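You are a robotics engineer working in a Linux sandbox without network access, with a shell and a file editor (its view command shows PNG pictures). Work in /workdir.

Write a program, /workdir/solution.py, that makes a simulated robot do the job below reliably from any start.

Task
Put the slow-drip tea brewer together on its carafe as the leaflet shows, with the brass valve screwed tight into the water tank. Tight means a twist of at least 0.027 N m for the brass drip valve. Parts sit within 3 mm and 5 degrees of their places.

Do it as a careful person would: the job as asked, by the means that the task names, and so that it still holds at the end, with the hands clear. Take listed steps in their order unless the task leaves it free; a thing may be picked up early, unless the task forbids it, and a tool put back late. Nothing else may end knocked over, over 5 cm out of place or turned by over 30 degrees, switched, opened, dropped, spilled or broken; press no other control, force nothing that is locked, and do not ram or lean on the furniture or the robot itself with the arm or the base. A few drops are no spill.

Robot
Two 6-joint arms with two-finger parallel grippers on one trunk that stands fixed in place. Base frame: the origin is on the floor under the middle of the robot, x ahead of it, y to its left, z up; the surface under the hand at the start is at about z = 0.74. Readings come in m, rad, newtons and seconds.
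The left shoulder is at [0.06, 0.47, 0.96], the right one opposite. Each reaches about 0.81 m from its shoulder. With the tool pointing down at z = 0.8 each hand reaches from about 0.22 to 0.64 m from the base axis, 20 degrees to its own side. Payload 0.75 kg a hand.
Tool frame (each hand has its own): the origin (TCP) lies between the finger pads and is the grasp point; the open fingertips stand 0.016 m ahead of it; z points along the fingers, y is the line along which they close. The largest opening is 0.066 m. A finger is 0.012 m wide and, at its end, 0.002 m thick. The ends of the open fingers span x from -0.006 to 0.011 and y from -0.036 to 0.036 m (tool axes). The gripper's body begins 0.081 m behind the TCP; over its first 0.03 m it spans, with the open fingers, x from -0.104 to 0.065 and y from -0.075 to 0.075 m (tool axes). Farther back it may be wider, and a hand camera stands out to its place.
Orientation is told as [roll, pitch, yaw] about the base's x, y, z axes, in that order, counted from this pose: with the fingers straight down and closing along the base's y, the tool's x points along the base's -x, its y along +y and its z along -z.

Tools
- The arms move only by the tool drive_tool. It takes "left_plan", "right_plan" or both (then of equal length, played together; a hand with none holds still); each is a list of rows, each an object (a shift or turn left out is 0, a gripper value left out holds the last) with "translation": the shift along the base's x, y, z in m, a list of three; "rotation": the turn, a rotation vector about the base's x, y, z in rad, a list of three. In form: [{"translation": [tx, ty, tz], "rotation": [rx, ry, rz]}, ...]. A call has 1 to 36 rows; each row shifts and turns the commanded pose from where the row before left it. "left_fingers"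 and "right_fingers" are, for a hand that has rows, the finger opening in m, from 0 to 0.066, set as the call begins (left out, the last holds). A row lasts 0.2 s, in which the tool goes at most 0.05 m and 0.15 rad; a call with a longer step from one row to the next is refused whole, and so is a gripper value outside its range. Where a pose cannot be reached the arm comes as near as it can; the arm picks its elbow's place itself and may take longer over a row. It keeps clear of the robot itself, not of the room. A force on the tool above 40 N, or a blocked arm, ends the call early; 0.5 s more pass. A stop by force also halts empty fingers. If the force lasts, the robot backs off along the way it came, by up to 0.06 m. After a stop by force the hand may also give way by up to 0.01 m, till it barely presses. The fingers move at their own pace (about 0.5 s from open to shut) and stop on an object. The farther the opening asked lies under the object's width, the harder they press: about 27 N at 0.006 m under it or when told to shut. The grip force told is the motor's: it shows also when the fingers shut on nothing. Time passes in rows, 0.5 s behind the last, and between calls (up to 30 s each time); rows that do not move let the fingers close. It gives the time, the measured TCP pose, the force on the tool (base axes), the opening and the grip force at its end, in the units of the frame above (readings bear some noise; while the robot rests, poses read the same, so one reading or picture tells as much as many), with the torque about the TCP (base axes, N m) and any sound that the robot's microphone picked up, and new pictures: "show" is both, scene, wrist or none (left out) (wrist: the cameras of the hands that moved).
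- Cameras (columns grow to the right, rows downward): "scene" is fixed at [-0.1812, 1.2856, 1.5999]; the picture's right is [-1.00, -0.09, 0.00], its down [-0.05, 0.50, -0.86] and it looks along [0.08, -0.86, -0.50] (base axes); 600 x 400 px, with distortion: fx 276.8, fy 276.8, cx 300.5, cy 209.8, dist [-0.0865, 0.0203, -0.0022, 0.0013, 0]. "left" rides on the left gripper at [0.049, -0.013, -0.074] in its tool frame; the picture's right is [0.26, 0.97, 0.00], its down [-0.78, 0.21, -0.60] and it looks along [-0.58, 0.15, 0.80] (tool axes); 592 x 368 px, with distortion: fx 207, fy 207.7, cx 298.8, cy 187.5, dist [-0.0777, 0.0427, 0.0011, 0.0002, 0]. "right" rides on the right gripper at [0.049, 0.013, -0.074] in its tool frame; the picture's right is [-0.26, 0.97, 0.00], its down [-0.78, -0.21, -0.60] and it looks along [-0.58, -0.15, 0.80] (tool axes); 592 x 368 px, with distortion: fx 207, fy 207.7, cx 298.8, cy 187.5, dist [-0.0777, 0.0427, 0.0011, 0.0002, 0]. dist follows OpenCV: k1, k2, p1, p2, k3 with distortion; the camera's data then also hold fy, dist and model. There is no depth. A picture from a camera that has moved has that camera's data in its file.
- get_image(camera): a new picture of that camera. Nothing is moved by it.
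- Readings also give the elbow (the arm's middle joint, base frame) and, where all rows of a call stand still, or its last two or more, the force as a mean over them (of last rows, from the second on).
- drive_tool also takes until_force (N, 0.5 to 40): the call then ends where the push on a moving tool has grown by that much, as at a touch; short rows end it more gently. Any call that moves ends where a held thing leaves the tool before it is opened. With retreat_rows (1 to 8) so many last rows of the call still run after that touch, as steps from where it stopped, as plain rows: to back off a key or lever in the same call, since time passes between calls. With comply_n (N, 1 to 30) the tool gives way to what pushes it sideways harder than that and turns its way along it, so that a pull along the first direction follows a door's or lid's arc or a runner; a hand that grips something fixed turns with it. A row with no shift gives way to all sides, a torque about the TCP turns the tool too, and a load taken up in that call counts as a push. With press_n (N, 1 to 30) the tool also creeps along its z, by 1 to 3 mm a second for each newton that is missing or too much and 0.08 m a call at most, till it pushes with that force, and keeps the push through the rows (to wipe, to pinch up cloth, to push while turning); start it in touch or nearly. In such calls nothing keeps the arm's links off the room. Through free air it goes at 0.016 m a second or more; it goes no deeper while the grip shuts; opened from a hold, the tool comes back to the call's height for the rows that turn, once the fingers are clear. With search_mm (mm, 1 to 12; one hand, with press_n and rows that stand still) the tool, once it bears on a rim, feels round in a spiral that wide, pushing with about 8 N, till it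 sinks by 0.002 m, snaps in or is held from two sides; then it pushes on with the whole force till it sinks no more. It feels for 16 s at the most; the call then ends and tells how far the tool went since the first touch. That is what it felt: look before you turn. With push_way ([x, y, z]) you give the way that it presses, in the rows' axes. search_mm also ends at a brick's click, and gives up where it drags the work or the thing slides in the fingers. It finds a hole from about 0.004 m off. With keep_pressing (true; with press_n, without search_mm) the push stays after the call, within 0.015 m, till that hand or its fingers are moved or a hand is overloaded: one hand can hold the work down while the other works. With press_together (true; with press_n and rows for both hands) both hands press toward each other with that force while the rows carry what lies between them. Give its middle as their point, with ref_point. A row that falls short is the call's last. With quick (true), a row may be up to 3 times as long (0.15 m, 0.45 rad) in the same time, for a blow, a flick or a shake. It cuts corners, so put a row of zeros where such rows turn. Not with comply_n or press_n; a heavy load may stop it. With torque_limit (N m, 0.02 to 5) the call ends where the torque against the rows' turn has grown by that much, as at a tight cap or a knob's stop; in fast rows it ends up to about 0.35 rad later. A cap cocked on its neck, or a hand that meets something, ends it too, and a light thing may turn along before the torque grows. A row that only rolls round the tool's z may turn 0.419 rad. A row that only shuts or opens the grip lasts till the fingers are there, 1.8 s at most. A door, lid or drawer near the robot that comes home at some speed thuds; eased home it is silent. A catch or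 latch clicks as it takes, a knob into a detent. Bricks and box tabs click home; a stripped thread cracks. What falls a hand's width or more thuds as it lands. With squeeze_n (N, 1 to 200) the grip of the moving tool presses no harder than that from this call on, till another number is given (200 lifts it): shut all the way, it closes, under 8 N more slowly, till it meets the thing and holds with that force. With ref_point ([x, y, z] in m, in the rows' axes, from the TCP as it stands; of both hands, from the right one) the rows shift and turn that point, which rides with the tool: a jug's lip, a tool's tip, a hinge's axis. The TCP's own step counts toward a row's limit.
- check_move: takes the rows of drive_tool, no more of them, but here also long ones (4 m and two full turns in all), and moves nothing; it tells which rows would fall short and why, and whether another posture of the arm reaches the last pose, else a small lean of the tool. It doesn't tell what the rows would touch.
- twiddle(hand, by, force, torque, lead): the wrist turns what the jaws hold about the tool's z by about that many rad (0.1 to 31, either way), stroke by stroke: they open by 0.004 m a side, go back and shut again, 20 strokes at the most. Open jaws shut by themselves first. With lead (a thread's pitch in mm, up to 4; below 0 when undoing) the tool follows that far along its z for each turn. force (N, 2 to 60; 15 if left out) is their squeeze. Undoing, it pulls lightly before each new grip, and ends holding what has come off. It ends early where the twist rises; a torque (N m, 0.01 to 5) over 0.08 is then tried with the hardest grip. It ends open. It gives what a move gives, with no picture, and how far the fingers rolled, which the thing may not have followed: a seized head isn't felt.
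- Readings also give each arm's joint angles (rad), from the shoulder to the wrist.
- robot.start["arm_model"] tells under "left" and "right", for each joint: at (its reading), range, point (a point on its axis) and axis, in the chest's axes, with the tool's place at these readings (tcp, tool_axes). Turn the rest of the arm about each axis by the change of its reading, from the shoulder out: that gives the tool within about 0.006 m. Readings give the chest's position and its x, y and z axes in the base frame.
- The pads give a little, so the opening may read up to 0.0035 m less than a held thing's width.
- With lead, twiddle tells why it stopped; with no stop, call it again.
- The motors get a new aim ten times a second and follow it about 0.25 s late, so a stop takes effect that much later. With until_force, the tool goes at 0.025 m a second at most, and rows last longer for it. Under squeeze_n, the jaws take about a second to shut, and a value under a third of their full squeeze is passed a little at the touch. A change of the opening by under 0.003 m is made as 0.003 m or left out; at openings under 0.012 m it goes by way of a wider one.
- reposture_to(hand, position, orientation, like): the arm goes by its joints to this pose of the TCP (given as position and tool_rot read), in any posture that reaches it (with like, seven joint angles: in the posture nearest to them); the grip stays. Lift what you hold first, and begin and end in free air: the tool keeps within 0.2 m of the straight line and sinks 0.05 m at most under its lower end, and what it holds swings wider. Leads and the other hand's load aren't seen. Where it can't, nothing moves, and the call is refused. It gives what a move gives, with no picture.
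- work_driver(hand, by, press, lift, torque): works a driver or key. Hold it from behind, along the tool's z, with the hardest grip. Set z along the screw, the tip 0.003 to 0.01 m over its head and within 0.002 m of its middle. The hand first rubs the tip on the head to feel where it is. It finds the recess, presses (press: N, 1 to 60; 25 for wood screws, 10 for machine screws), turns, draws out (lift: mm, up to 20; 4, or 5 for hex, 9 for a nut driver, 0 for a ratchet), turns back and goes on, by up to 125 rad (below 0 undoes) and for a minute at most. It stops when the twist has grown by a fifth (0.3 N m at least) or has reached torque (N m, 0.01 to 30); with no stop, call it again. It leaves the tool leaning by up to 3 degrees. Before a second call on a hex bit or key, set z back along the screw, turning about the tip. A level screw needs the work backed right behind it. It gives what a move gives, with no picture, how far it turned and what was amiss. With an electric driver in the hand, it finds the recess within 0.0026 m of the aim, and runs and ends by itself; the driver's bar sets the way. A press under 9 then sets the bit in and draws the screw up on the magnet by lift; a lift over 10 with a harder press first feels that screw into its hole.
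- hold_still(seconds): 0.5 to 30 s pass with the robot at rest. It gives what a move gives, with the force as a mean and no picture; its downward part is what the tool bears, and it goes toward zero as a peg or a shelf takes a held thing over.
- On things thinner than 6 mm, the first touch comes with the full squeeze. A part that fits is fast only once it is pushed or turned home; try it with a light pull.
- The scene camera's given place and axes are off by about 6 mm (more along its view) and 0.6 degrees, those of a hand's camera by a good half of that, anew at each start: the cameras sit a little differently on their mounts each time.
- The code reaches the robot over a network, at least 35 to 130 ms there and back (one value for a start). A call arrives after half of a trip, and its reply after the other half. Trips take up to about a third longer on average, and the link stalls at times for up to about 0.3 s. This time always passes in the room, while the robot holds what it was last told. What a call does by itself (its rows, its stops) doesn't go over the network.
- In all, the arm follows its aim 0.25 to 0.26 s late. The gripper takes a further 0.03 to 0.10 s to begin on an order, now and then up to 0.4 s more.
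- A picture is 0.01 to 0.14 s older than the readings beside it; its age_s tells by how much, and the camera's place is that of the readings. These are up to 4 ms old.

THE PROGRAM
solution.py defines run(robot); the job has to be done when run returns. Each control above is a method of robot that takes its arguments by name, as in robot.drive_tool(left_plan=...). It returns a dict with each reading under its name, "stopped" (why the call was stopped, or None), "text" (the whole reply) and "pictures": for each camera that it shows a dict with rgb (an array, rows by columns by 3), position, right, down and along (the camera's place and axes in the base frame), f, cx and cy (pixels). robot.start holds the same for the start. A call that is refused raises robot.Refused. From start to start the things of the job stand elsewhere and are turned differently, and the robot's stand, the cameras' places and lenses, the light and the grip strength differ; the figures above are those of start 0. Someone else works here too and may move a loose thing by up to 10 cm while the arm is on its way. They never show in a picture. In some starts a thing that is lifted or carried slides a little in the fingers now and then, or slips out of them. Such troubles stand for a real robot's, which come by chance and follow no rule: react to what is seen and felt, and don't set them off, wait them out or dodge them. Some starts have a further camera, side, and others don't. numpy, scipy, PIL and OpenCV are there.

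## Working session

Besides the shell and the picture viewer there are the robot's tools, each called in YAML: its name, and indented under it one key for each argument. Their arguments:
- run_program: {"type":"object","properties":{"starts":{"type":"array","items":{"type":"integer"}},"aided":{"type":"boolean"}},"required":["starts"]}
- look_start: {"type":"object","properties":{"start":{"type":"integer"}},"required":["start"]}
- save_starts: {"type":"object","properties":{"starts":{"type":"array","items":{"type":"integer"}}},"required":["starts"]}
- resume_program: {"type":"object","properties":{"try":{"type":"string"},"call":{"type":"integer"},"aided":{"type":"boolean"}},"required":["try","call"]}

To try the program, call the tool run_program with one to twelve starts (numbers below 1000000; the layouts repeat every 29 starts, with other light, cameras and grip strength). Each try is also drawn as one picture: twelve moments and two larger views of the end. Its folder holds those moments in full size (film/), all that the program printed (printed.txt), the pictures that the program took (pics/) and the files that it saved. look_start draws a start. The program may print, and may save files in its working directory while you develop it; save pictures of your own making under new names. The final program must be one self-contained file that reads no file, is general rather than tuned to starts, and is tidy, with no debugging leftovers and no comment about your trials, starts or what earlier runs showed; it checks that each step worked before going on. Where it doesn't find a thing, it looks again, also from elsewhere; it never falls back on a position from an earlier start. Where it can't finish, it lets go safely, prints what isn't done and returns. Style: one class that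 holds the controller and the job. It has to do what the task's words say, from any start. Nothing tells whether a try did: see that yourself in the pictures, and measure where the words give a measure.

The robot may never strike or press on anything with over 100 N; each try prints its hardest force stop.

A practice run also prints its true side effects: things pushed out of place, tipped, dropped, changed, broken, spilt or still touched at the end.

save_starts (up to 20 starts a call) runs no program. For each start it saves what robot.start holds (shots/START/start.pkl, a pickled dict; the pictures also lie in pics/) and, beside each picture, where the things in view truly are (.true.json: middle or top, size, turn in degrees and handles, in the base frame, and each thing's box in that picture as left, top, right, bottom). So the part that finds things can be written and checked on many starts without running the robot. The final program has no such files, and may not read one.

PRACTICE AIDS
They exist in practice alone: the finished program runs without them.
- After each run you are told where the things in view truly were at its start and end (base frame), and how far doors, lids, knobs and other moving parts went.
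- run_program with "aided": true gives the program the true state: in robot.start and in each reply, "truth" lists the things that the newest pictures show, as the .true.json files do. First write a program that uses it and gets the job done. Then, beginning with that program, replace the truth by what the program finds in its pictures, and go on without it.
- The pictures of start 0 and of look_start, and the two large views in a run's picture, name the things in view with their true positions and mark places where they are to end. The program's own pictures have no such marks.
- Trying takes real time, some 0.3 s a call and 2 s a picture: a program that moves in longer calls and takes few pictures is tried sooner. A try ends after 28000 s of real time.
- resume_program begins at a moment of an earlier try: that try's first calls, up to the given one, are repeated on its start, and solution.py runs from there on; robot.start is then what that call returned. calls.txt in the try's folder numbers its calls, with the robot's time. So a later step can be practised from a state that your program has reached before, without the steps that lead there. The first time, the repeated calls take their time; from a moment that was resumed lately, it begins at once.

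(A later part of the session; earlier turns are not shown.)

run_program:
  starts: [1,2,5,6,7,8,10,13,15,16,19,24]
  aided: true

```text
start 1: the program ran to its end; ended at 51 s after 47 calls; force stops 0; side effects: none; picture: runs/011_start1/film.png
truly, at the start (base frame, m): glass carafe middle [0.467, 0.003, 0.784], turned -154.0 degrees; black collar middle [0.329, 0.117, 0.753], turned 15.0 degrees; short glass chamber middle [0.554, -0.357, 0.769], turned -103.0 degrees; steel flower basket middle [0.326, -0.142, 0.763], turned 138.0 degrees; copper shower plate middle [0.458, -0.24, 0.75], turned 141.0 degrees; blue-striped water tank middle [0.587, -0.19, 0.775], turned 87.0 degrees; bamboo lid middle [0.547, 0.181, 0.749], turned -65.0 degrees; brass drip valve middle [0.387, 0.248, 0.803], turned -110.0 degrees; bamboo valve holder middle [0.387, 0.248, 0.751], turned -110.0 degrees; leaflet middle [0.768, 0.006, 0.873], turned -92.0 degrees
truly, at the end (base frame, m): glass carafe middle [0.467, 0.003, 0.784], turned -154.0 degrees; black collar middle [0.329, 0.117, 0.753], turned 15.0 degrees; short glass chamber middle [0.554, -0.357, 0.769], turned -103.0 degrees; steel flower basket middle [0.326, -0.142, 0.763], turned 138.0 degrees; copper shower plate middle [0.458, -0.24, 0.75], turned 141.0 degrees; blue-striped water tank middle [0.587, -0.19, 0.775], turned 87.0 degrees; bamboo lid middle [0.547, 0.181, 0.749], turned -65.0 degrees; brass drip valve middle [0.387, 0.248, 0.803], turned -110.0 degrees; pink-capped rose tube middle [0.184, 0.831, 0.798], turned 20.0 degrees; blue-capped pea flower tube middle [0.128, 0.831, 0.798], turned -25.0 degrees

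start 2: the program ran to its end; ended at 51 s after 47 calls; force stops 0; side effects: none; picture: runs/011_start2/film.png
truly, at the start (base frame, m): glass carafe middle [0.451, -0.157, 0.784], turned 41.0 degrees; black collar middle [0.485, 0.119, 0.753], turned -68.0 degrees; short glass chamber middle [0.401, -0.029, 0.769], turned -32.0 degrees; steel flower basket middle [0.605, 0.124, 0.763], turned -62.0 degrees; copper shower plate middle [0.407, -0.286, 0.75], turned 55.0 degrees; blue-striped water tank middle [0.664, -0.266, 0.775], turned 92.0 degrees; bamboo lid middle [0.548, 0.343, 0.749], turned 4.0 degrees; brass drip valve middle [0.559, 0.24, 0.803], turned -97.0 degrees; bamboo valve holder middle [0.559, 0.24, 0.751], turned -97.0 degrees
truly, at the end (base frame, m): glass carafe middle [0.451, -0.157, 0.784], turned 41.0 degrees; black collar middle [0.485, 0.119, 0.753], turned -68.0 degrees; short glass chamber middle [0.401, -0.029, 0.769], turned -32.0 degrees; steel flower basket middle [0.605, 0.124, 0.763], turned -62.0 degrees; copper shower plate middle [0.407, -0.286, 0.75], turned 55.0 degrees; blue-striped water tank middle [0.664, -0.266, 0.775], turned 92.0 degrees; bamboo lid middle [0.548, 0.343, 0.749], turned 4.0 degrees; brass drip valve middle [0.559, 0.24, 0.803], turned -97.0 degrees; pink-capped rose tube middle [0.234, 0.831, 0.798], turned 20.0 degrees; blue-capped pea flower tube middle [0.178, 0.831, 0.798], turned -25.0 degrees

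start 5: the program ran to its end; ended at 51 s after 47 calls; force stops 0; side effects: none; picture: runs/011_start5/film.png
truly, at the start (base frame, m): glass carafe middle [0.313, 0.006, 0.784], turned 69.0 degrees; black collar middle [0.415, 0.243, 0.753], turned 7.0 degrees; short glass chamber middle [0.487, 0.039, 0.769], turned 169.0 degrees; steel flower basket middle [0.594, 0.312, 0.763], turned -119.0 degrees; copper shower plate middle [0.442, -0.182, 0.75], turned -1.0 degrees; blue-striped water tank middle [0.581, -0.107, 0.775], turned 93.0 degrees; bamboo lid middle [0.418, 0.143, 0.749], turned 160.0 degrees; brass drip valve middle [0.29, 0.313, 0.803], turned -53.0 degrees; bamboo valve holder middle [0.29, 0.313, 0.751], turned -53.0 degrees
truly, at the end (base frame, m): glass carafe middle [0.313, 0.006, 0.784], turned 69.0 degrees; black collar middle [0.415, 0.243, 0.753], turned 7.0 degrees; short glass chamber middle [0.487, 0.039, 0.769], turned 169.0 degrees; steel flower basket middle [0.594, 0.312, 0.763], turned -119.0 degrees; copper shower plate middle [0.442, -0.182, 0.75], turned -1.0 degrees; blue-striped water tank middle [0.581, -0.107, 0.775], turned 93.0 degrees; bamboo lid middle [0.418, 0.143, 0.749], turned 160.0 degrees; brass drip valve middle [0.29, 0.313, 0.803], turned -53.0 degrees; bamboo valve holder middle [0.29, 0.313, 0.751], turned -53.0 degrees

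start 6: the program ran to its end; ended at 50 s after 47 calls; force stops 0; side effects: none; picture: runs/011_start6/film.png
truly, at the start (base frame, m): glass carafe middle [0.571, 0.313, 0.784], turned -36.0 degrees; black collar middle [0.405, 0.031, 0.753], turned -130.0 degrees; short glass chamber middle [0.597, 0.085, 0.769], turned 103.0 degrees; steel flower basket middle [0.347, 0.166, 0.763], turned 27.0 degrees; copper shower plate middle [0.544, -0.095, 0.75], turned 159.0 degrees; blue-striped water tank middle [0.497, 0.056, 0.775], turned 166.0 degrees; bamboo lid middle [0.417, 0.321, 0.749], turned 74.0 degrees; brass drip valve middle [0.309, 0.377, 0.803], turned -98.0 degrees; bamboo valve holder middle [0.309, 0.377, 0.751], turned -98.0 degrees
truly, at the end (base frame, m): glass carafe middle [0.571, 0.313, 0.784], turned -36.0 degrees; black collar middle [0.405, 0.031, 0.753], turned -130.0 degrees; short glass chamber middle [0.597, 0.085, 0.769], turned 103.0 degrees; steel flower basket middle [0.347, 0.166, 0.763], turned 27.0 degrees; copper shower plate middle [0.544, -0.095, 0.75], turned 159.0 degrees; blue-striped water tank middle [0.497, 0.056, 0.775], turned 166.0 degrees; bamboo lid middle [0.417, 0.321, 0.749], turned 74.0 degrees; brass drip valve middle [0.309, 0.377, 0.803], turned -98.0 degrees; bamboo valve holder middle [0.309, 0.377, 0.751], turned -98.0 degrees

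start 7: the program ran to its end; ended at 51 s after 47 calls; force stops 0; side effects: none; picture: runs/011_start7/film.png
truly, at the start (base frame, m): glass carafe middle [0.451, 0.217, 0.784], turned 109.0 degrees; black collar middle [0.406, 0.044, 0.753], turned 19.0 degrees; short glass chamber middle [0.475, -0.083, 0.769], turned 138.0 degrees; steel flower basket middle [0.66, 0.272, 0.763], turned 158.0 degrees; copper shower plate middle [0.445, -0.223, 0.75], turned -130.0 degrees; blue-striped water tank middle [0.647, -0.055, 0.775], turned -154.0 degrees; bamboo lid middle [0.371, 0.405, 0.749], turned -71.0 degrees; brass drip valve middle [0.558, 0.457, 0.803], turned -119.0 degrees
truly, at the end (base frame, m): glass carafe middle [0.451, 0.217, 0.784], turned 109.0 degrees; black collar middle [0.406, 0.044, 0.753], turned 19.0 degrees; short glass chamber middle [0.475, -0.083, 0.769], turned 138.0 degrees; steel flower basket middle [0.66, 0.272, 0.763], turned 158.0 degrees; copper shower plate middle [0.445, -0.223, 0.75], turned -130.0 degrees; blue-striped water tank middle [0.647, -0.055, 0.775], turned -154.0 degrees; bamboo lid middle [0.371, 0.405, 0.749], turned -71.0 degrees; brass drip valve middle [0.558, 0.457, 0.803], turned -119.0 degrees; bamboo valve holder middle [0.558, 0.457, 0.751], turned -119.0 degrees

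start 8: the program ran to its end; ended at 48 s after 47 calls; force stops 0; side effects: none; picture: runs/011_start8/film.png
truly, at the start (base frame, m): glass carafe middle [0.731, 0.293, 0.784], turned 6.0 degrees; black collar middle [0.466, 0.149, 0.753], turned -111.0 degrees; short glass chamber middle [0.471, -0.179, 0.769], turned -85.0 degrees; steel flower basket middle [0.44, 0.029, 0.763], turned -8.0 degrees; copper shower plate middle [0.407, -0.052, 0.75], turned -7.0 degrees; blue-striped water tank middle [0.581, -0.343, 0.775], turned 119.0 degrees; bamboo lid middle [0.519, 0.256, 0.749], turned -44.0 degrees; brass drip valve middle [0.586, 0.382, 0.803], turned -83.0 degrees; bamboo valve holder middle [0.586, 0.382, 0.751], turned -83.0 degrees
truly, at the end (base frame, m): glass carafe middle [0.731, 0.293, 0.784], turned 6.0 degrees; black collar middle [0.466, 0.149, 0.753], turned -111.0 degrees; short glass chamber middle [0.471, -0.179, 0.769], turned -85.0 degrees; steel flower basket middle [0.44, 0.029, 0.763], turned -8.0 degrees; copper shower plate middle [0.407, -0.052, 0.75], turned -7.0 degrees; blue-striped water tank middle [0.581, -0.343, 0.775], turned 119.0 degrees; bamboo lid middle [0.519, 0.256, 0.749], turned -44.0 degrees; brass drip valve middle [0.586, 0.382, 0.803], turned -83.0 degrees

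start 10: the program ran to its end; ended at 49 s after 47 calls; force stops 0; side effects: none; picture: runs/011_start10/film.png
truly, at the start (base frame, m): glass carafe middle [0.57, 0.119, 0.784], turned -64.0 degrees; black collar middle [0.338, 0.198, 0.753], turned -63.0 degrees; short glass chamber middle [0.354, -0.075, 0.769], turned -107.0 degrees; steel flower basket middle [0.549, -0.027, 0.763], turned 110.0 degrees; copper shower plate middle [0.308, -0.175, 0.75], turned 3.0 degrees; blue-striped water tank middle [0.365, 0.04, 0.775], turned 28.0 degrees; bamboo lid middle [0.537, 0.378, 0.749], turned 70.0 degrees; brass drip valve middle [0.44, 0.32, 0.803], turned -53.0 degrees; bamboo valve holder middle [0.44, 0.32, 0.751], turned -53.0 degrees
truly, at the end (base frame, m): glass carafe middle [0.57, 0.119, 0.784], turned -64.0 degrees; black collar middle [0.338, 0.198, 0.753], turned -63.0 degrees; short glass chamber middle [0.354, -0.075, 0.769], turned -107.0 degrees; steel flower basket middle [0.549, -0.027, 0.763], turned 110.0 degrees; copper shower plate middle [0.308, -0.175, 0.75], turned 3.0 degrees; blue-striped water tank middle [0.365, 0.04, 0.775], turned 28.0 degrees; bamboo lid middle [0.537, 0.378, 0.749], turned 70.0 degrees; brass drip valve middle [0.44, 0.32, 0.803], turned -53.0 degrees; bamboo valve holder middle [0.44, 0.32, 0.751], turned -53.0 degrees

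start 13: the program ran to its end; ended at 50 s after 47 calls; force stops 0; side effects: none; picture: runs/011_start13/film.png
truly, at the start (base frame, m): glass carafe middle [0.329, 0.177, 0.784], turned 0.0 degrees; black collar middle [0.612, 0.243, 0.753], turned 21.0 degrees; short glass chamber middle [0.618, 0.104, 0.769], turned -87.0 degrees; steel flower basket middle [0.296, 0.375, 0.763], turned 79.0 degrees; copper shower plate middle [0.338, -0.234, 0.75], turned -143.0 degrees; blue-striped water tank middle [0.501, 0.106, 0.775], turned -127.0 degrees; bamboo lid middle [0.579, 0.431, 0.749], turned 155.0 degrees; brass drip valve middle [0.379, 0.391, 0.803], turned -104.0 degrees; bamboo valve holder middle [0.379, 0.391, 0.751], turned -104.0 degrees
truly, at the end (base frame, m): glass carafe middle [0.329, 0.177, 0.784], turned 0.0 degrees; black collar middle [0.612, 0.243, 0.753], turned 21.0 degrees; short glass chamber middle [0.618, 0.104, 0.769], turned -87.0 degrees; steel flower basket middle [0.296, 0.375, 0.763], turned 79.0 degrees; copper shower plate middle [0.338, -0.234, 0.75], turned -143.0 degrees; blue-striped water tank middle [0.501, 0.106, 0.775], turned -127.0 degrees; bamboo lid middle [0.579, 0.431, 0.749], turned 155.0 degrees; brass drip valve middle [0.379, 0.391, 0.803], turned -104.0 degrees; bamboo valve holder middle [0.379, 0.391, 0.751], turned -104.0 degrees

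start 15: the program ran to its end; ended at 49 s after 47 calls; force stops 0; side effects: none; picture: runs/011_start15/film.png
truly, at the start (base frame, m): glass carafe middle [0.386, 0.132, 0.784], turned -30.0 degrees; black collar middle [0.316, 0.434, 0.753], turned -111.0 degrees; short glass chamber middle [0.521, 0.189, 0.769], turned 71.0 degrees; steel flower basket middle [0.543, 0.503, 0.763], turned 124.0 degrees; copper shower plate middle [0.341, -0.123, 0.75], turned 98.0 degrees; blue-striped water tank middle [0.438, -0.085, 0.775], turned 109.0 degrees; bamboo lid middle [0.547, 0.0, 0.749], turned 2.0 degrees; brass drip valve middle [0.413, 0.316, 0.803], turned -68.0 degrees; bamboo valve holder middle [0.413, 0.316, 0.751], turned -68.0 degrees
truly, at the end (base frame, m): glass carafe middle [0.386, 0.132, 0.784], turned -30.0 degrees; black collar middle [0.316, 0.434, 0.753], turned -111.0 degrees; short glass chamber middle [0.521, 0.189, 0.769], turned 71.0 degrees; steel flower basket middle [0.543, 0.503, 0.763], turned 124.0 degrees; copper shower plate middle [0.341, -0.123, 0.75], turned 98.0 degrees; blue-striped water tank middle [0.438, -0.085, 0.775], turned 109.0 degrees; bamboo lid middle [0.547, 0.0, 0.749], turned 2.0 degrees; brass drip valve middle [0.413, 0.316, 0.803], turned -68.0 degrees; bamboo valve holder middle [0.413, 0.316, 0.751], turned -68.0 degrees

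start 16: the program ran to its end; ended at 52 s after 47 calls; force stops 0; side effects: none; picture: runs/011_start16/film.png
truly, at the start (base frame, m): glass carafe middle [0.664, 0.189, 0.784], turned -170.0 degrees; black collar middle [0.428, 0.12, 0.753], turned -174.0 degrees; short glass chamber middle [0.417, -0.141, 0.769], turned -107.0 degrees; steel flower basket middle [0.625, -0.101, 0.763], turned -120.0 degrees; copper shower plate middle [0.506, -0.273, 0.75], turned 64.0 degrees; blue-striped water tank middle [0.697, -0.192, 0.775], turned 7.0 degrees; bamboo lid middle [0.566, 0.318, 0.749], turned 172.0 degrees; brass drip valve middle [0.514, 0.178, 0.803], turned -66.0 degrees; bamboo valve holder middle [0.514, 0.178, 0.751], turned -66.0 degrees
truly, at the end (base frame, m): glass carafe middle [0.664, 0.189, 0.784], turned -170.0 degrees; black collar middle [0.428, 0.12, 0.753], turned -174.0 degrees; short glass chamber middle [0.417, -0.141, 0.769], turned -107.0 degrees; steel flower basket middle [0.625, -0.101, 0.763], turned -120.0 degrees; copper shower plate middle [0.506, -0.273, 0.75], turned 64.0 degrees; blue-striped water tank middle [0.697, -0.192, 0.775], turned 7.0 degrees; bamboo lid middle [0.566, 0.318, 0.749], turned 172.0 degrees; brass drip valve middle [0.514, 0.178, 0.803], turned -66.0 degrees; pink-capped rose tube middle [0.284, 0.881, 0.798], turned 20.0 degrees

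start 19: the program ran to its end; ended at 51 s after 47 calls; force stops 0; side effects: none; picture: runs/011_start19/film.png
truly, at the start (base frame, m): glass carafe middle [0.439, 0.103, 0.784], turned 48.0 degrees; black collar middle [0.432, 0.258, 0.753], turned 114.0 degrees; short glass chamber middle [0.309, 0.217, 0.769], turned 69.0 degrees; copper shower plate middle [0.336, -0.172, 0.75], turned -45.0 degrees; blue-striped water tank middle [0.43, -0.087, 0.775], turned -51.0 degrees; bamboo lid middle [0.531, 0.453, 0.749], turned -7.0 degrees; brass drip valve middle [0.386, 0.361, 0.803], turned -63.0 degrees; bamboo valve holder middle [0.386, 0.361, 0.751], turned -63.0 degrees
truly, at the end (base frame, m): glass carafe middle [0.439, 0.103, 0.784], turned 48.0 degrees; black collar middle [0.432, 0.258, 0.753], turned 114.0 degrees; short glass chamber middle [0.309, 0.217, 0.769], turned 69.0 degrees; steel flower basket middle [0.594, 0.11, 0.763], turned 89.0 degrees; copper shower plate middle [0.336, -0.172, 0.75], turned -45.0 degrees; blue-striped water tank middle [0.43, -0.087, 0.775], turned -51.0 degrees; bamboo lid middle [0.531, 0.453, 0.749], turned -7.0 degrees; brass drip valve middle [0.386, 0.361, 0.803], turned -63.0 degrees; bamboo valve holder middle [0.386, 0.361, 0.751], turned -63.0 degrees

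start 24: the program ran to its end; ended at 47 s after 47 calls; force stops 0; side effects: none; picture: runs/011_start24/film.png
truly, at the start (base frame, m): glass carafe middle [0.418, -0.345, 0.784], turned 11.0 degrees; black collar middle [0.323, -0.146, 0.753], turned 129.0 degrees; short glass chamber middle [0.479, 0.014, 0.769], turned -159.0 degrees; steel flower basket middle [0.317, 0.026, 0.763], turned -34.0 degrees; copper shower plate middle [0.547, -0.35, 0.75], turned -58.0 degrees; blue-striped water tank middle [0.417, -0.129, 0.775], turned -15.0 degrees; bamboo lid middle [0.467, 0.309, 0.749], turned 9.0 degrees; brass drip valve middle [0.333, 0.158, 0.803], turned -112.0 degrees; bamboo valve holder middle [0.333, 0.158, 0.751], turned -112.0 degrees
truly, at the end (base frame, m): glass carafe middle [0.418, -0.345, 0.784], turned 11.0 degrees; black collar middle [0.323, -0.146, 0.753], turned 129.0 degrees; short glass chamber middle [0.479, 0.014, 0.769], turned -159.0 degrees; steel flower basket middle [0.317, 0.026, 0.763], turned -34.0 degrees; copper shower plate middle [0.547, -0.35, 0.75], turned -58.0 degrees; blue-striped water tank middle [0.417, -0.129, 0.775], turned -15.0 degrees; bamboo lid middle [0.467, 0.309, 0.749], turned 9.0 degrees; brass drip valve middle [0.333, 0.158, 0.803], turned -112.0 degrees; pink-capped rose tube middle [0.184, 0.831, 0.798], turned 20.0 degrees; blue-capped pea flower tube middle [0.128, 0.831, 0.798], turned -25.0 degrees
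```

```bash
cd /workdir; ls; ls dev runs; cat dev/base.py
```

```text
dev
lay.py
pics
runs
shots
solution.py
start0
dev:
an1.py
an2.py
an3.py
an4.py
an5.py
an6.py
an7.py
base.py
cal0.pkl
cam.py
e1.py
e2.py
e3.py
e4.py
e5.py
e6.py
e7.py
e8.py
eng.py
kin.py
mont.py
obs0.pkl
poses0.pkl

runs:
002_start1
004_start0
005_start0
006_start0
007_start0
008_start0
008_start3
008_start9
009_start0
009_start21
009_start9
010_start0
010_start9
011_start1
011_start10
011_start13
011_start15
011_start16
011_start19
011_start2
011_start24
011_start5
011_start6
011_start7
011_start8
import numpy as np, cv2, pickle, os, time
from scipy.spatial.transform import Rotation as Rot
R0 = np.diag([-1., 1., -1.])
def rpy2R(r): return Rot.from_euler('xyz', r).as_matrix() @ R0
def R2rpy(R): return Rot.from_matrix(R @ R0).as_euler('xyz')
UP,FORE,HAND,BEND=np.hypot(.3,.0595),.3,.1998,np.arctan2(.0595,.3)
SH={'left':np.array([.06,.47,.96]),'right':np.array([.06,-.47,.96])}
SG={'left':np.array([-1,1,1,-1,1,-1.]),'right':np.ones(6)}
def Rz(a): return np.array([[np.cos(a),-np.sin(a),0],[np.sin(a),np.cos(a),0],[0,0,1]])
def Ry(a): return np.array([[np.cos(a),0,np.sin(a)],[0,1,0],[-np.sin(a),0,np.cos(a)]])
def Rx(a): return np.array([[1,0,0],[0,np.cos(a),-np.sin(a)],[0,np.sin(a),np.cos(a)]])
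def ik(h,p,R):
    w=p-HAND*R[:,2]-SH[h]; r=np.hypot(w[0],w[1]); d=np.linalg.norm(w)
    if d>UP+FORE-0.003: return None
    a1=np.arctan2(w[1],w[0]); e=np.arccos((d*d-UP*UP-FORE*FORE)/(2*UP*FORE))
    a2=np.arctan2(r,w[2])-np.arctan2(FORE*np.sin(e),UP+FORE*np.cos(e))-BEND; a3=e+BEND
    M=(Rz(a1)@Ry(a2+a3)).T@R
    a5=np.arccos(np.clip(M[2,2],-1,1)); a4=np.arctan2(M[1,2],M[0,2]); a6=np.arctan2(M[2,1],-M[2,0])
    return np.array([a1,a2,a3,a4,a5,a6])
def ok(q): return q is not None and abs(q[3])<1.2 and 0.2<q[4]<2.1 and q[1]<1.18 and abs(q[5])<2.9 and q[2]>0.45
def fk(h,q,full=False):
    A=Rz(q[0]); B=A@Ry(q[1]); C=B@Ry(q[2]); D=C@Rz(q[3]); E=D@Ry(q[4]); R=E@Rz(q[5])
    e=SH[h]+B@[.0595,0,.3]; w=e+FORE*C[:,2]; p=w+HAND*R[:,2]
    if full: return p,R,np.array([SH[h],SH[h],e,w,w,w]),np.array([A[:,2],A[:,1],A[:,1],C[:,2],D[:,1],R[:,2]])
    return p,R
def toolR(yaw,tilt=0,roll=0): return Rz(yaw)@Ry(-tilt)@R0@Rz(roll)
def radial(h,c): return np.arctan2(c[1]-SH[h][1],c[0]-SH[h][0])
def qread(h,r): return np.array(r[h+'_joint angles'])[[0,1,3,4,5,6]]*SG[h]
class Base:
    def __init__(s, robot):
        s.robot = robot; s.last = robot.start; s.log=[]; s.moves=[]
        s.cmd = {h: s.pose(h) for h in ('left', 'right')}
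    def pose(s, h):
        return np.array(s.last[h + '_position']), rpy2R(s.last[h + '_tool_rot'])
    def rows(s, h, p, R, step=0.04, ang=0.12, line=False):
        p0, Ra = s.cmd[h]
        rv = Rot.from_matrix(R @ Ra.T).as_rotvec(); d = p - p0
        n = int(max(1, np.ceil(np.linalg.norm(d) / step), np.ceil(np.linalg.norm(rv) / ang)))
        if line: return [{'translation': (d / n).tolist(), 'rotation': (rv / n).tolist()}] * n
        qa,qb=ik(h,p0,Ra),ik(h,p,R)
        while True:
            P=[fk(h,qa+(qb-qa)*t) for t in np.linspace(0,1,n+1)]
            rows=[(b[0]-a[0],Rot.from_matrix(b[1]@a[1].T).as_rotvec()) for a,b in zip(P,P[1:])]
            if all(np.linalg.norm(a)<=step*1.1 and np.linalg.norm(b)<=ang*1.1 for a,b in rows): break
            n+=1
        return [{'translation':a.tolist(),'rotation':b.tolist()} for a,b in rows]
    def go(s, h, p, R=None, fingers=None, step=0.04, ang=0.12, line=False, still=0, say=True, **kw):
        p = np.array(p, float); R = s.cmd[h][1] if R is None else R
        rows = s.rows(h, p, R, step, ang, line)+[{'translation':[0,0,0]}]*still
        while rows:
            a = {h + '_plan': rows[:36]}; rows = rows[36:]
            if fingers is not None: a[h + '_fingers'] = fingers
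            s.last = s.robot.drive_tool(**a, **kw)
        s.cmd[h] = (p, R)
        s.moves.append((h,p,R,{k:v for k,v in s.last.items() if k not in('pictures','text')}))
        q, Q = s.pose(h)
        odd=[k+': '+str(v)[:150] for k,v in s.last.items() if 'reach' in k or 'sound' in k]
        if say or odd or s.last['stopped']: print('go', h, p.round(3), 'err', ((q - p) * 1000).round(1), np.degrees(Rot.from_matrix(Q @ R.T).as_rotvec()).round(2), 'F', s.last[h + '_ft_force'], 'gap', s.last[h + '_finger_gap'], s.last['stopped'],odd or '')
        return s.last
    def snap(s, cam, tag=''):
        r = s.robot.get_image(camera=cam)
        s.log.append((tag, cam, r, {k:v for k,v in s.last.items() if k not in('pictures','text')})); return r
    def save(s, name='log.pkl'):
        pickle.dump((s.log,s.moves,s.robot.start), open(name, 'wb'))
```

```bash
cd /workdir; cat dev/cam.py dev/eng.py dev/mont.py; cat dev/e8.py
```

```text
import numpy as np, cv2
def camR(P): return np.array([P['right'],P['down'],P['along']]).T
def proj(P,X,R=None,c=None):
    R=camR(P) if R is None else R; c=P['position'] if c is None else c
    Y=(np.asarray(X)-c)@R; x=Y[...,0]/Y[...,2]; y=Y[...,1]/Y[...,2]; k1,k2,p1,p2,k3=P['dist']; r2=x*x+y*y; d=1+r2*(k1+r2*(k2+r2*k3))
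    return np.stack([P['f']*(x*d+2*p1*x*y+p2*(r2+2*x*x))+P['cx'],P['fy']*(y*d+p1*(r2+2*y*y)+2*p2*x*y)+P['cy']],-1)
def crop(P,X,half=0.05,n=420,R=None,c=None):
    "virtual upright pinhole view aimed at X"
    c=P['position'] if c is None else c
    z=X-c; d=np.linalg.norm(z); z=z/d; x=-camR(P)[:,0]; x=x-z*(x@z); x/=np.linalg.norm(x); y=np.cross(z,x)
    g=np.linspace(-half,half,n); W=X+g[None,:,None]*x+g[:,None,None]*y
    uv=proj(P,W,R,c).astype(np.float32)
    return cv2.remap(P['rgb'],uv[...,0],uv[...,1],cv2.INTER_CUBIC)[...,::-1].copy()
import sys; sys.path.insert(0,'/workdir/dev')
from base import *; from cam import *
from scipy.optimize import least_squares, minimize
import glob
NAMES={'glass carafe':'carafe','black collar':'collar','short glass chamber':'chamber','steel flower basket':'basket','copper shower plate':'plate','blue-striped water tank':'tank','bamboo lid':'lid','brass drip valve':'valve','bamboo valve holder':'holder'}
def truthpos(r): return {NAMES[t['name']]:np.array([t['centre'][0],t['centre'][1],t['foot_top_z'][0]]) for t in r['truth'] if t['name'] in NAMES}
def samp(im,uv):
    sh=uv.shape[:-1]; u=uv.reshape(-1,2).astype(np.float32); n=len(u); pad=(-n)%1024
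    u=np.vstack([u,np.zeros((pad,2),np.float32)]).reshape(-1,1024,2)
    o=cv2.remap(im,u,None,cv2.INTER_LINEAR,borderMode=cv2.BORDER_CONSTANT).reshape(n+pad,-1)[:n]
    return o.reshape(sh+((im.shape[2],) if im.ndim==3 else ()))
def fingermask(rgb):
    g=cv2.GaussianBlur(rgb.astype(np.float32),(0,0),1.0); m=g.max(2)
    d=((m<75)&(g[...,1]-g[...,0]<0.12*m+2)).astype(np.uint8)
    n,l=cv2.connectedComponents(d); keep=set(l[-1,:])|set(l[250:,0])|set(l[250:,-1]); keep.discard(0)
    return cv2.dilate(np.isin(l,list(keep)).astype(np.uint8),np.ones((7,7)))>0
class Shot:
    def __init__(s,P):
        s.P=P; s.R=camR(P); s.c=np.array(P['position']); s.L=np.log(P['rgb'].astype(np.float32)+25); s.free=(~fingermask(P['rgb'])).astype(np.float32); s.G={}
        s.free[:2]=0;s.free[-2:]=0;s.free[:,:2]=0;s.free[:,-2:]=0
    def grad(s,sig):
        if sig not in s.G:
            b=cv2.GaussianBlur(s.L,(0,0),sig); f=s.free[...,None]
            s.G[sig]=(cv2.Sobel(b,-1,1,0,ksize=1)*.5*f,cv2.Sobel(b,-1,0,1,ksize=1)*.5*f)
        return s.G[sig]
    def ng(s,uv,n,sig):
        gx,gy=s.grad(sig); return samp(gx,uv)*n[...,:1]+samp(gy,uv)*n[...,1:]
    def pn(s,X,T,R=None,c=None):
        R=s.R if R is None else R; c=s.c if c is None else c
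        a=proj(s.P,X,R,c); b=proj(s.P,X+T*1e-4,R,c)-a; b/=np.linalg.norm(b,axis=-1,keepdims=True)+1e-12
        Y=(X-c)@R; a=np.where(((Y[...,2]>0.02)&(np.hypot(Y[...,0],Y[...,1])<1.75*Y[...,2]))[...,None],a,-50)
        return a,np.stack([-b[...,1],b[...,0]],-1)
def circle(o,r,z,n=48):
    a=np.arange(n)*2*np.pi/n; e=np.c_[np.cos(a),np.sin(a),0*a]
    return o+e*r*1e-3+[0,0,z*1e-3],np.c_[-e[:,1],e[:,0],0*a]
def shots(pat):
    for f in sorted(glob.glob(pat)):
        log,moves,start=pickle.load(open(f+'/log.pkl','rb'))
        for k,(t,c,r,l) in enumerate(log): yield f.split('/')[-1],k,t,c,r,l
import sys,cv2,numpy as np
def mont(ims,cols,out,scale=1):
    h=max(i.shape[0] for i in ims); w=max(i.shape[1] for i in ims)
    rows=-(-len(ims)//cols); M=np.zeros((rows*h,cols*w,3),np.uint8)
    for k,i in enumerate(ims): M[k//cols*h:k//cols*h+i.shape[0],k%cols*w:k%cols*w+i.shape[1]]=i
    if scale!=1: M=cv2.resize(M,None,fx=scale,fy=scale,interpolation=cv2.INTER_CUBIC if scale>1 else cv2.INTER_AREA)
    cv2.imwrite(out,M)
if __name__=='__main__':
    out,cols,scale,rot=sys.argv[1],int(sys.argv[2]),float(sys.argv[3]),int(sys.argv[4])
    ims=[cv2.imread(f) for f in sys.argv[5:]]
    if rot: ims=[i[::-1,::-1].copy() for i in ims]
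    for i,f in zip(ims,sys.argv[5:]): cv2.putText(i,f.split('/')[-1][:-4],(3,14),0,0.5,(0,255,255),1)
    mont(ims,cols,out,scale)
def run(robot):
    b = Base(robot)
    b.cmd={h:(b.cmd[h][0],R0) for h in b.cmd}
    park={'left':[0.3,0.55,1.08],'right':[0.3,-0.55,1.08]}
    b.go('right',park['right'],toolR(0),say=False)
    for h in ('left','right'):
        sg=1 if h=='left' else -1
        V=[(0.32,0.12,1.0,-0.25),(0.33,-0.02,0.97,0.15),(0.48,0.10,0.97,0.15),(0.52,0.28,0.99,-0.1),(0.52,0.44,0.99,-0.15),(0.33,0.44,1.0,-0.3),(0.33,0.28,1.0,-0.3)]
        for k,(x,y,z,t) in enumerate(V):
            p=np.array([x,y*sg,z]); R=toolR(radial(h,p),t)
            assert ok(ik(h,p,R)),k
            b.go(h,p,R,say=False,still=1); b.snap(h,'survey')
            if k==4:
                for g in(0.05,0.03,0.012,0.066):
                    b.go(h,p,R,say=False,still=3,fingers=g); b.snap(h,'gap')
        b.go(h,park[h],toolR(0),say=False)
    b.save()
```

```bash
cd /workdir; cat dev/an3.py dev/an4.py; cat lay.py
```

```text
from eng import *
C={'collar':[(29,26,0),(17,24.5,0)],'lid':[(29,19,0),(10,19,0)],'plate':[(28,21,0),(22,20,0)],'basket':[(28,46,0),(23,45,0)],'tank':[(26.7,70,1),(28,51.5,2)],'chamber':[(26.7,58,1)],'carafe':[(25.5,88,1)]}
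out=[]
for run,k,t,c,r,l in shots(sys.argv[1]):
    S=Shot(r['pictures'][c]); T=truthpos(r)
    for name,o in T.items():
        if name not in C: continue
        top=o+[0,0,C[name][0][1]*1e-3]; ray=top-S.c; d=np.linalg.norm(ray); ray/=d
        if d>0.42 or ray[2]>-0.3: continue
        X=[];D=[];K=[]
        for rr,z,kind in C[name]:
            x,dd=circle(o,rr,z,32); X.append(x);D.append(dd);K+=[kind]*32
        X,D,K=np.vstack(X),np.vstack(D),np.array(K)
        e1=np.cross(ray,S.R[:,1]); e1/=np.linalg.norm(e1); B=np.array([e1,np.cross(ray,e1),ray])*d
        def val(uv,n,sig):
            if K[0]==0:
                g=S.ng(uv,n,sig); tt=S.ng(uv,n[...,::-1]*[1,-1],sig)
                return np.tanh(np.linalg.norm(g,axis=-1)*sig/0.08)-np.tanh(np.linalg.norm(tt,axis=-1)*sig/0.08)
            dd=max(sig,1.0,207*0.0013/d)
            rg=(S.ng(uv-n*dd,n,sig)-S.ng(uv+n*dd,n,sig))[...,0]*.5
            return np.tanh(np.where(K==1,rg,-rg)*sig/0.04)
        x=np.array([0,0,0.]); 
        uv0,n0=S.pn(X,D)
        if samp(S.free,uv0).mean()<0.4: continue
        for sig,lat,nl,rad,nr in [(1.5,0.1,29,0.06,3),(1.0,0.01,7,0.06,7),(0.8,0.003,7,0.02,7),(0.8,0.001,5,0.005,5)]:
            Y=X+x@B; uv0,n0=S.pn(Y,D); Jm=np.stack([(proj(S.P,Y+b*1e-4)-proj(S.P,Y))/1e-4 for b in B],-1)
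            g=np.stack(np.meshgrid(np.linspace(-lat,lat,nl),np.linspace(-lat,lat,nl),np.linspace(-rad,rad,nr)),-1).reshape(-1,3)
            uv=uv0+(g@Jm.reshape(-1,3).T).reshape(len(g),-1,2); sc=val(uv,n0[None],sig).mean(1); x=x+g[sc.argmax()]
        uv0,_=S.pn(X+x@B,D)
        out.append(dict(run=run,k=k,hand=c,name=name,top=top,y=(top+x@B-S.c)@S.R,score=sc.max(),free=samp(S.free,uv0).mean(),R=S.R,c=S.c,q=qread(c,l),F=np.r_[l[c+'_ft_force'],l[c+'_moment']]))
pickle.dump(out,open(sys.argv[2],'wb'))
from eng import *
np.set_printoptions(suppress=True,precision=1,linewidth=170)
obs=pickle.load(open('obs0.pkl','rb'))
obs=[o for o in obs if o['score']>0.45 and o['free']>0.9]
print(len(obs))
def grav(h,q):
    p,R,P,A=fk(h,q,True); com=[(P[2]+P[1])/2,(P[2]+P[3])/2,P[3]+0.09*R[:,2]-0.015*R[:,0]]; m=[0.8,0.75,0.9]; first=[1,2,5]
    return np.array([sum(A[j]@np.cross(c-P[j],[0,0,-9.81*mm]) for c,mm,f in zip(com,m,first) if j<=f) for j in range(6)])
def model(o,x):
    h=o['hand']; q=o['q']; p,R=fk(h,q); dq=x[:6]+x[12:18]*o['g']
    p2,R2=fk(h,q+dq); Rc=R.T@o['R']; tc=R.T@(o['c']-p)
    return R2@Rot.from_rotvec(x[6:9]).as_matrix()@Rc,p2+R2@(tc+x[9:12])
if __name__=='__main__':
  res_all={}
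  for st in('start0','start3','start9','start21'):
    for h in('left','right'):
        O=[o for o in obs if o['run'].endswith(st) and o['hand']==h]
        for o in O: o['g']=grav(h,o['q'])
        sd=np.r_[[.03]*6,[.006]*3,[.004]*3,[1e-6,.01,.01,.03,.03,.03]]
        def f(x):
            r=[]
            for o in O:
                R,c=model(o,x*sd); y=(o['top']-c)@R; d=np.linalg.norm(y); dm=np.linalg.norm(o['y'])
                r.append(np.r_[np.cross(y/d,o['y']/dm)*d/np.hypot(0.0005,0.002*d),(dm/d-1)/0.04])
            return np.r_[np.ravel(r),x]
        s=least_squares(f,np.zeros(18),loss='soft_l1'); s=least_squares(f,s.x,loss='cauchy',f_scale=2); x=s.x*sd
        r=np.linalg.norm(s.fun[:-18].reshape(-1,4)[:,:3],axis=1)
        print(st,h,len(O),'med,80,90',np.percentile(r,[50,80,90]),'off',x[:6]*1e3,'rot',x[6:9]*1e3,'t',x[9:12]*1e3,'flex',x[13:]*1e3)
        res_all[st,h]=x
  pickle.dump(res_all,open('cal0.pkl','wb'))
import json,glob,pickle,sys
for s in range(29):
    T={}
    for f in glob.glob(f'shots/{s}/pics/*.true.json'):
        for t in json.load(open(f))['things']: T[t['name']]=t
    d=pickle.load(open(f'shots/{s}/start.pkl','rb'))
    print('==',s,d['left_position'],d['right_position'],d['chest position'],list(d['pictures']), d['pictures']['scene']['position'])
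    for n,t in sorted(T.items()): print('   %-28s'%n,t['centre'],t['size'],t['yaw'],t['tilt'],t['foot_top_z'],{k:v for k,v in t.items() if k not in('name','centre','size','yaw','tilt','foot_top_z','box')} or '')
```

```bash
cd /workdir; ls runs/011_start1/pics | head -40; python dev/mont.py pics/m.png 3 1 1 $(ls runs/011_start1/pics/*left.png | head -12)
```

```text
000_left.json
000_left.png
000_right.json
000_right.png
000_scene.json
000_scene.png
000_side.json
000_side.png
003_left.json
003_left.png
006_left.json
006_left.png
008_left.json
008_left.png
011_left.json
011_left.png
013_left.json
013_left.png
015_left.json
015_left.png
018_left.json
018_left.png
020_left.json
020_left.png
022_left.json
022_left.png
025_left.json
025_left.png
027_left.json
027_left.png
031_right.json
031_right.png
033_right.json
033_right.png
035_right.json
035_right.png
038_right.json
038_right.png
040_right.json
040_right.png
```

View /workdir/pics/m.png

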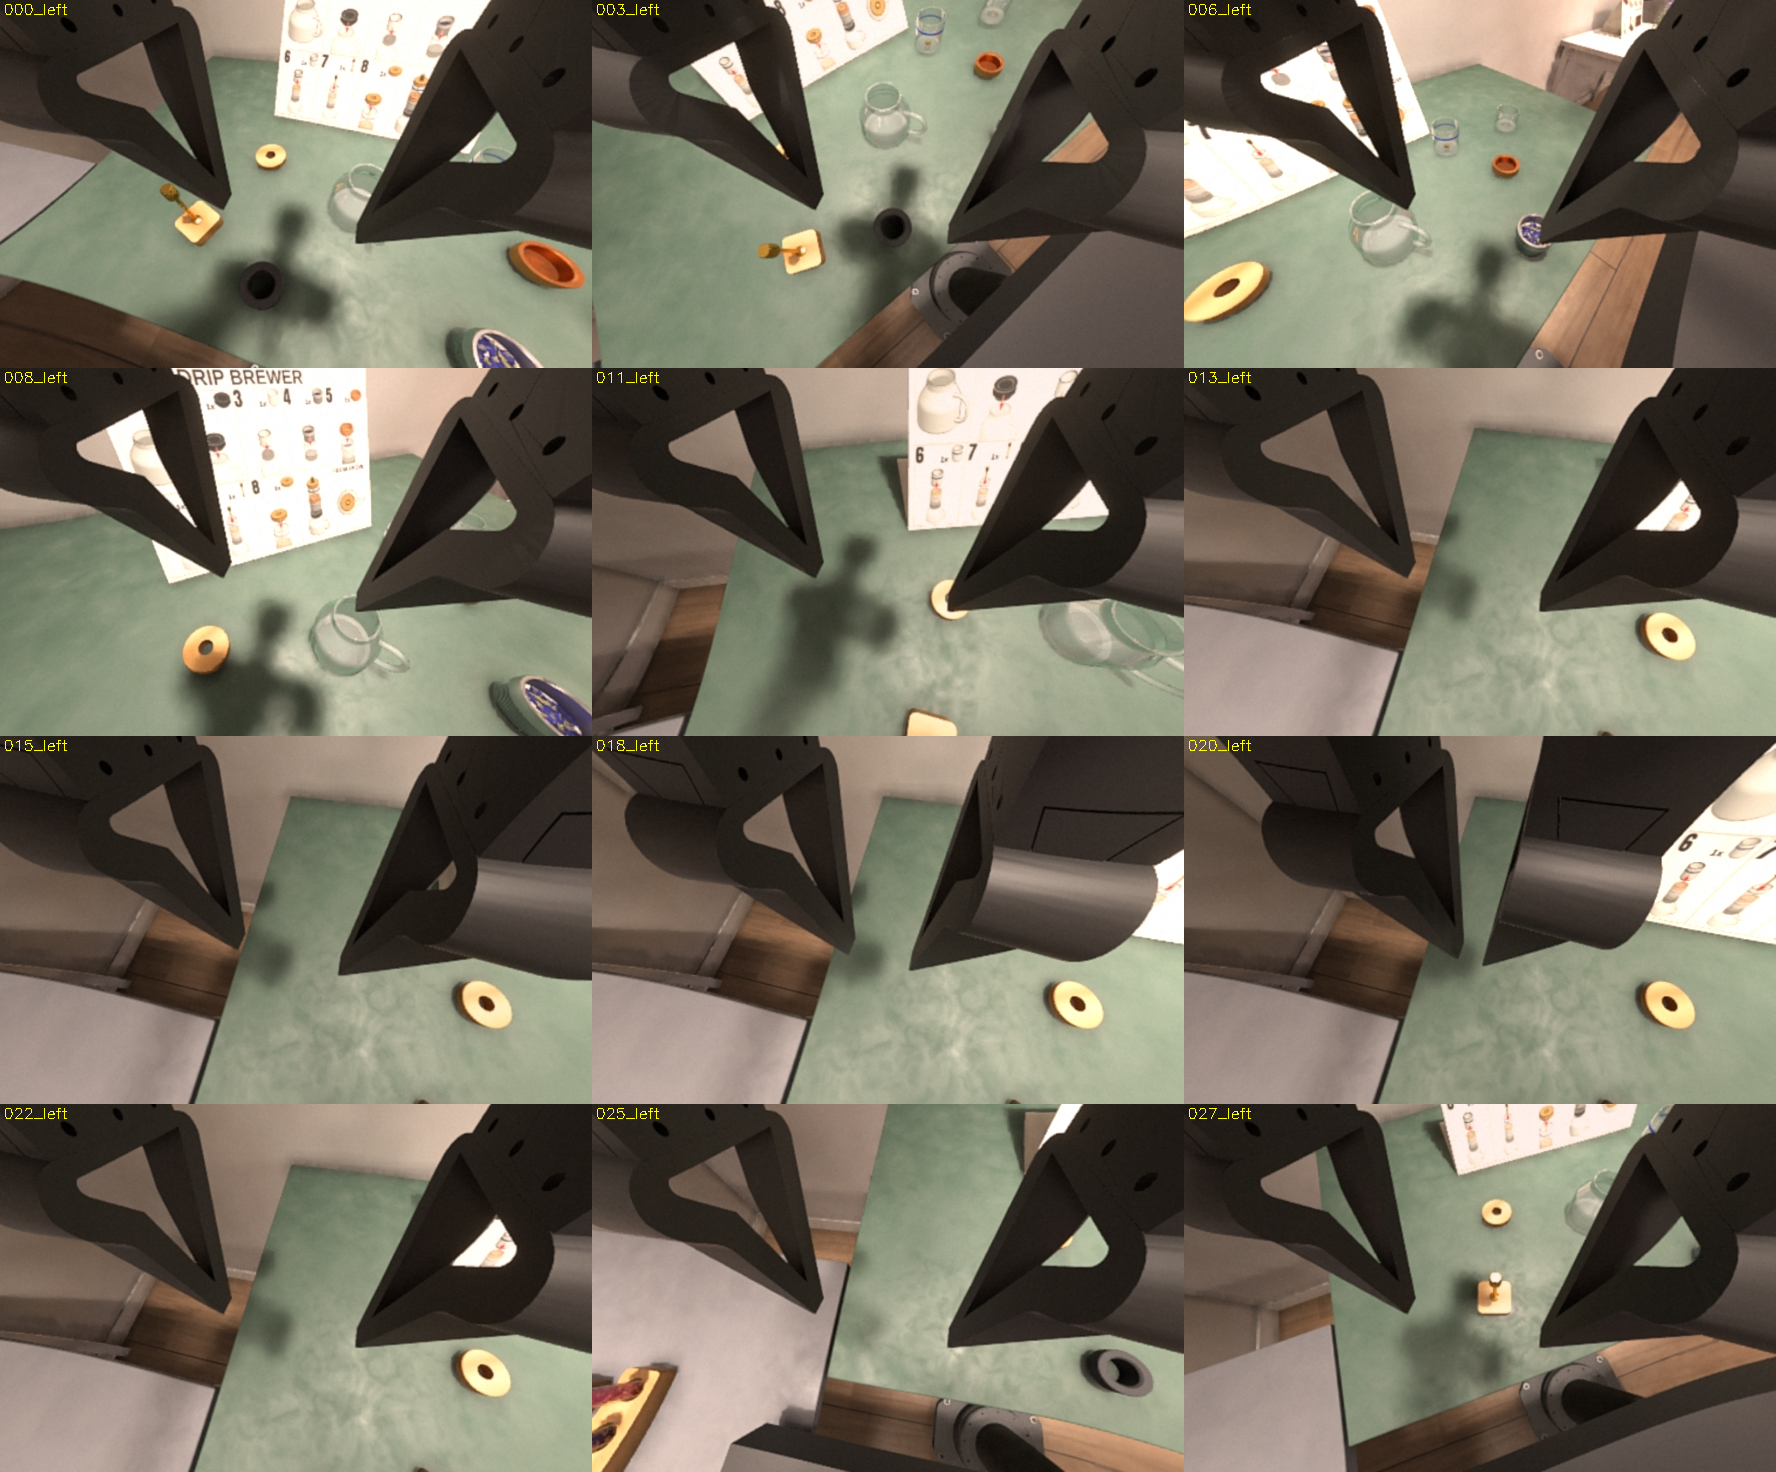

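```bash
cd /workdir; cat dev/e7.py; head -c 5000 runs/010_start0/printed.txt
```

```text
def run(robot):
    b = Base(robot)
    b.cmd={h:(b.cmd[h][0],R0) for h in b.cmd}
    b.go('right',[0.3,-0.55,1.08],toolR(0),say=False)
    h='left'; c=np.array([0.40,0.16,0.98]); q0=ik(h,c,toolR(radial(h,c),0.0))
    b.go(h,*fk(h,q0),say=False)
    for j in range(6):
        st=0.012 if j in(1,2,3,4,5) else 0.006
        seq=[1,2,3,4,3,2,1,0,-1,-2,-3,-4,-3,-2,-1,0,1,2,3,4,0]
        for i,k in enumerate(seq):
            q=q0.copy(); q[j]+=k*st
            b.go(h,*fk(h,q),say=False,line=True)
            if i>=3 and i<20 and i%2==1: b.snap(h,(j,k,len(b.moves)-1))
    for k in range(6): b.go(h,*b.cmd[h],say=False,line=True,still=4)
    b.save()
```

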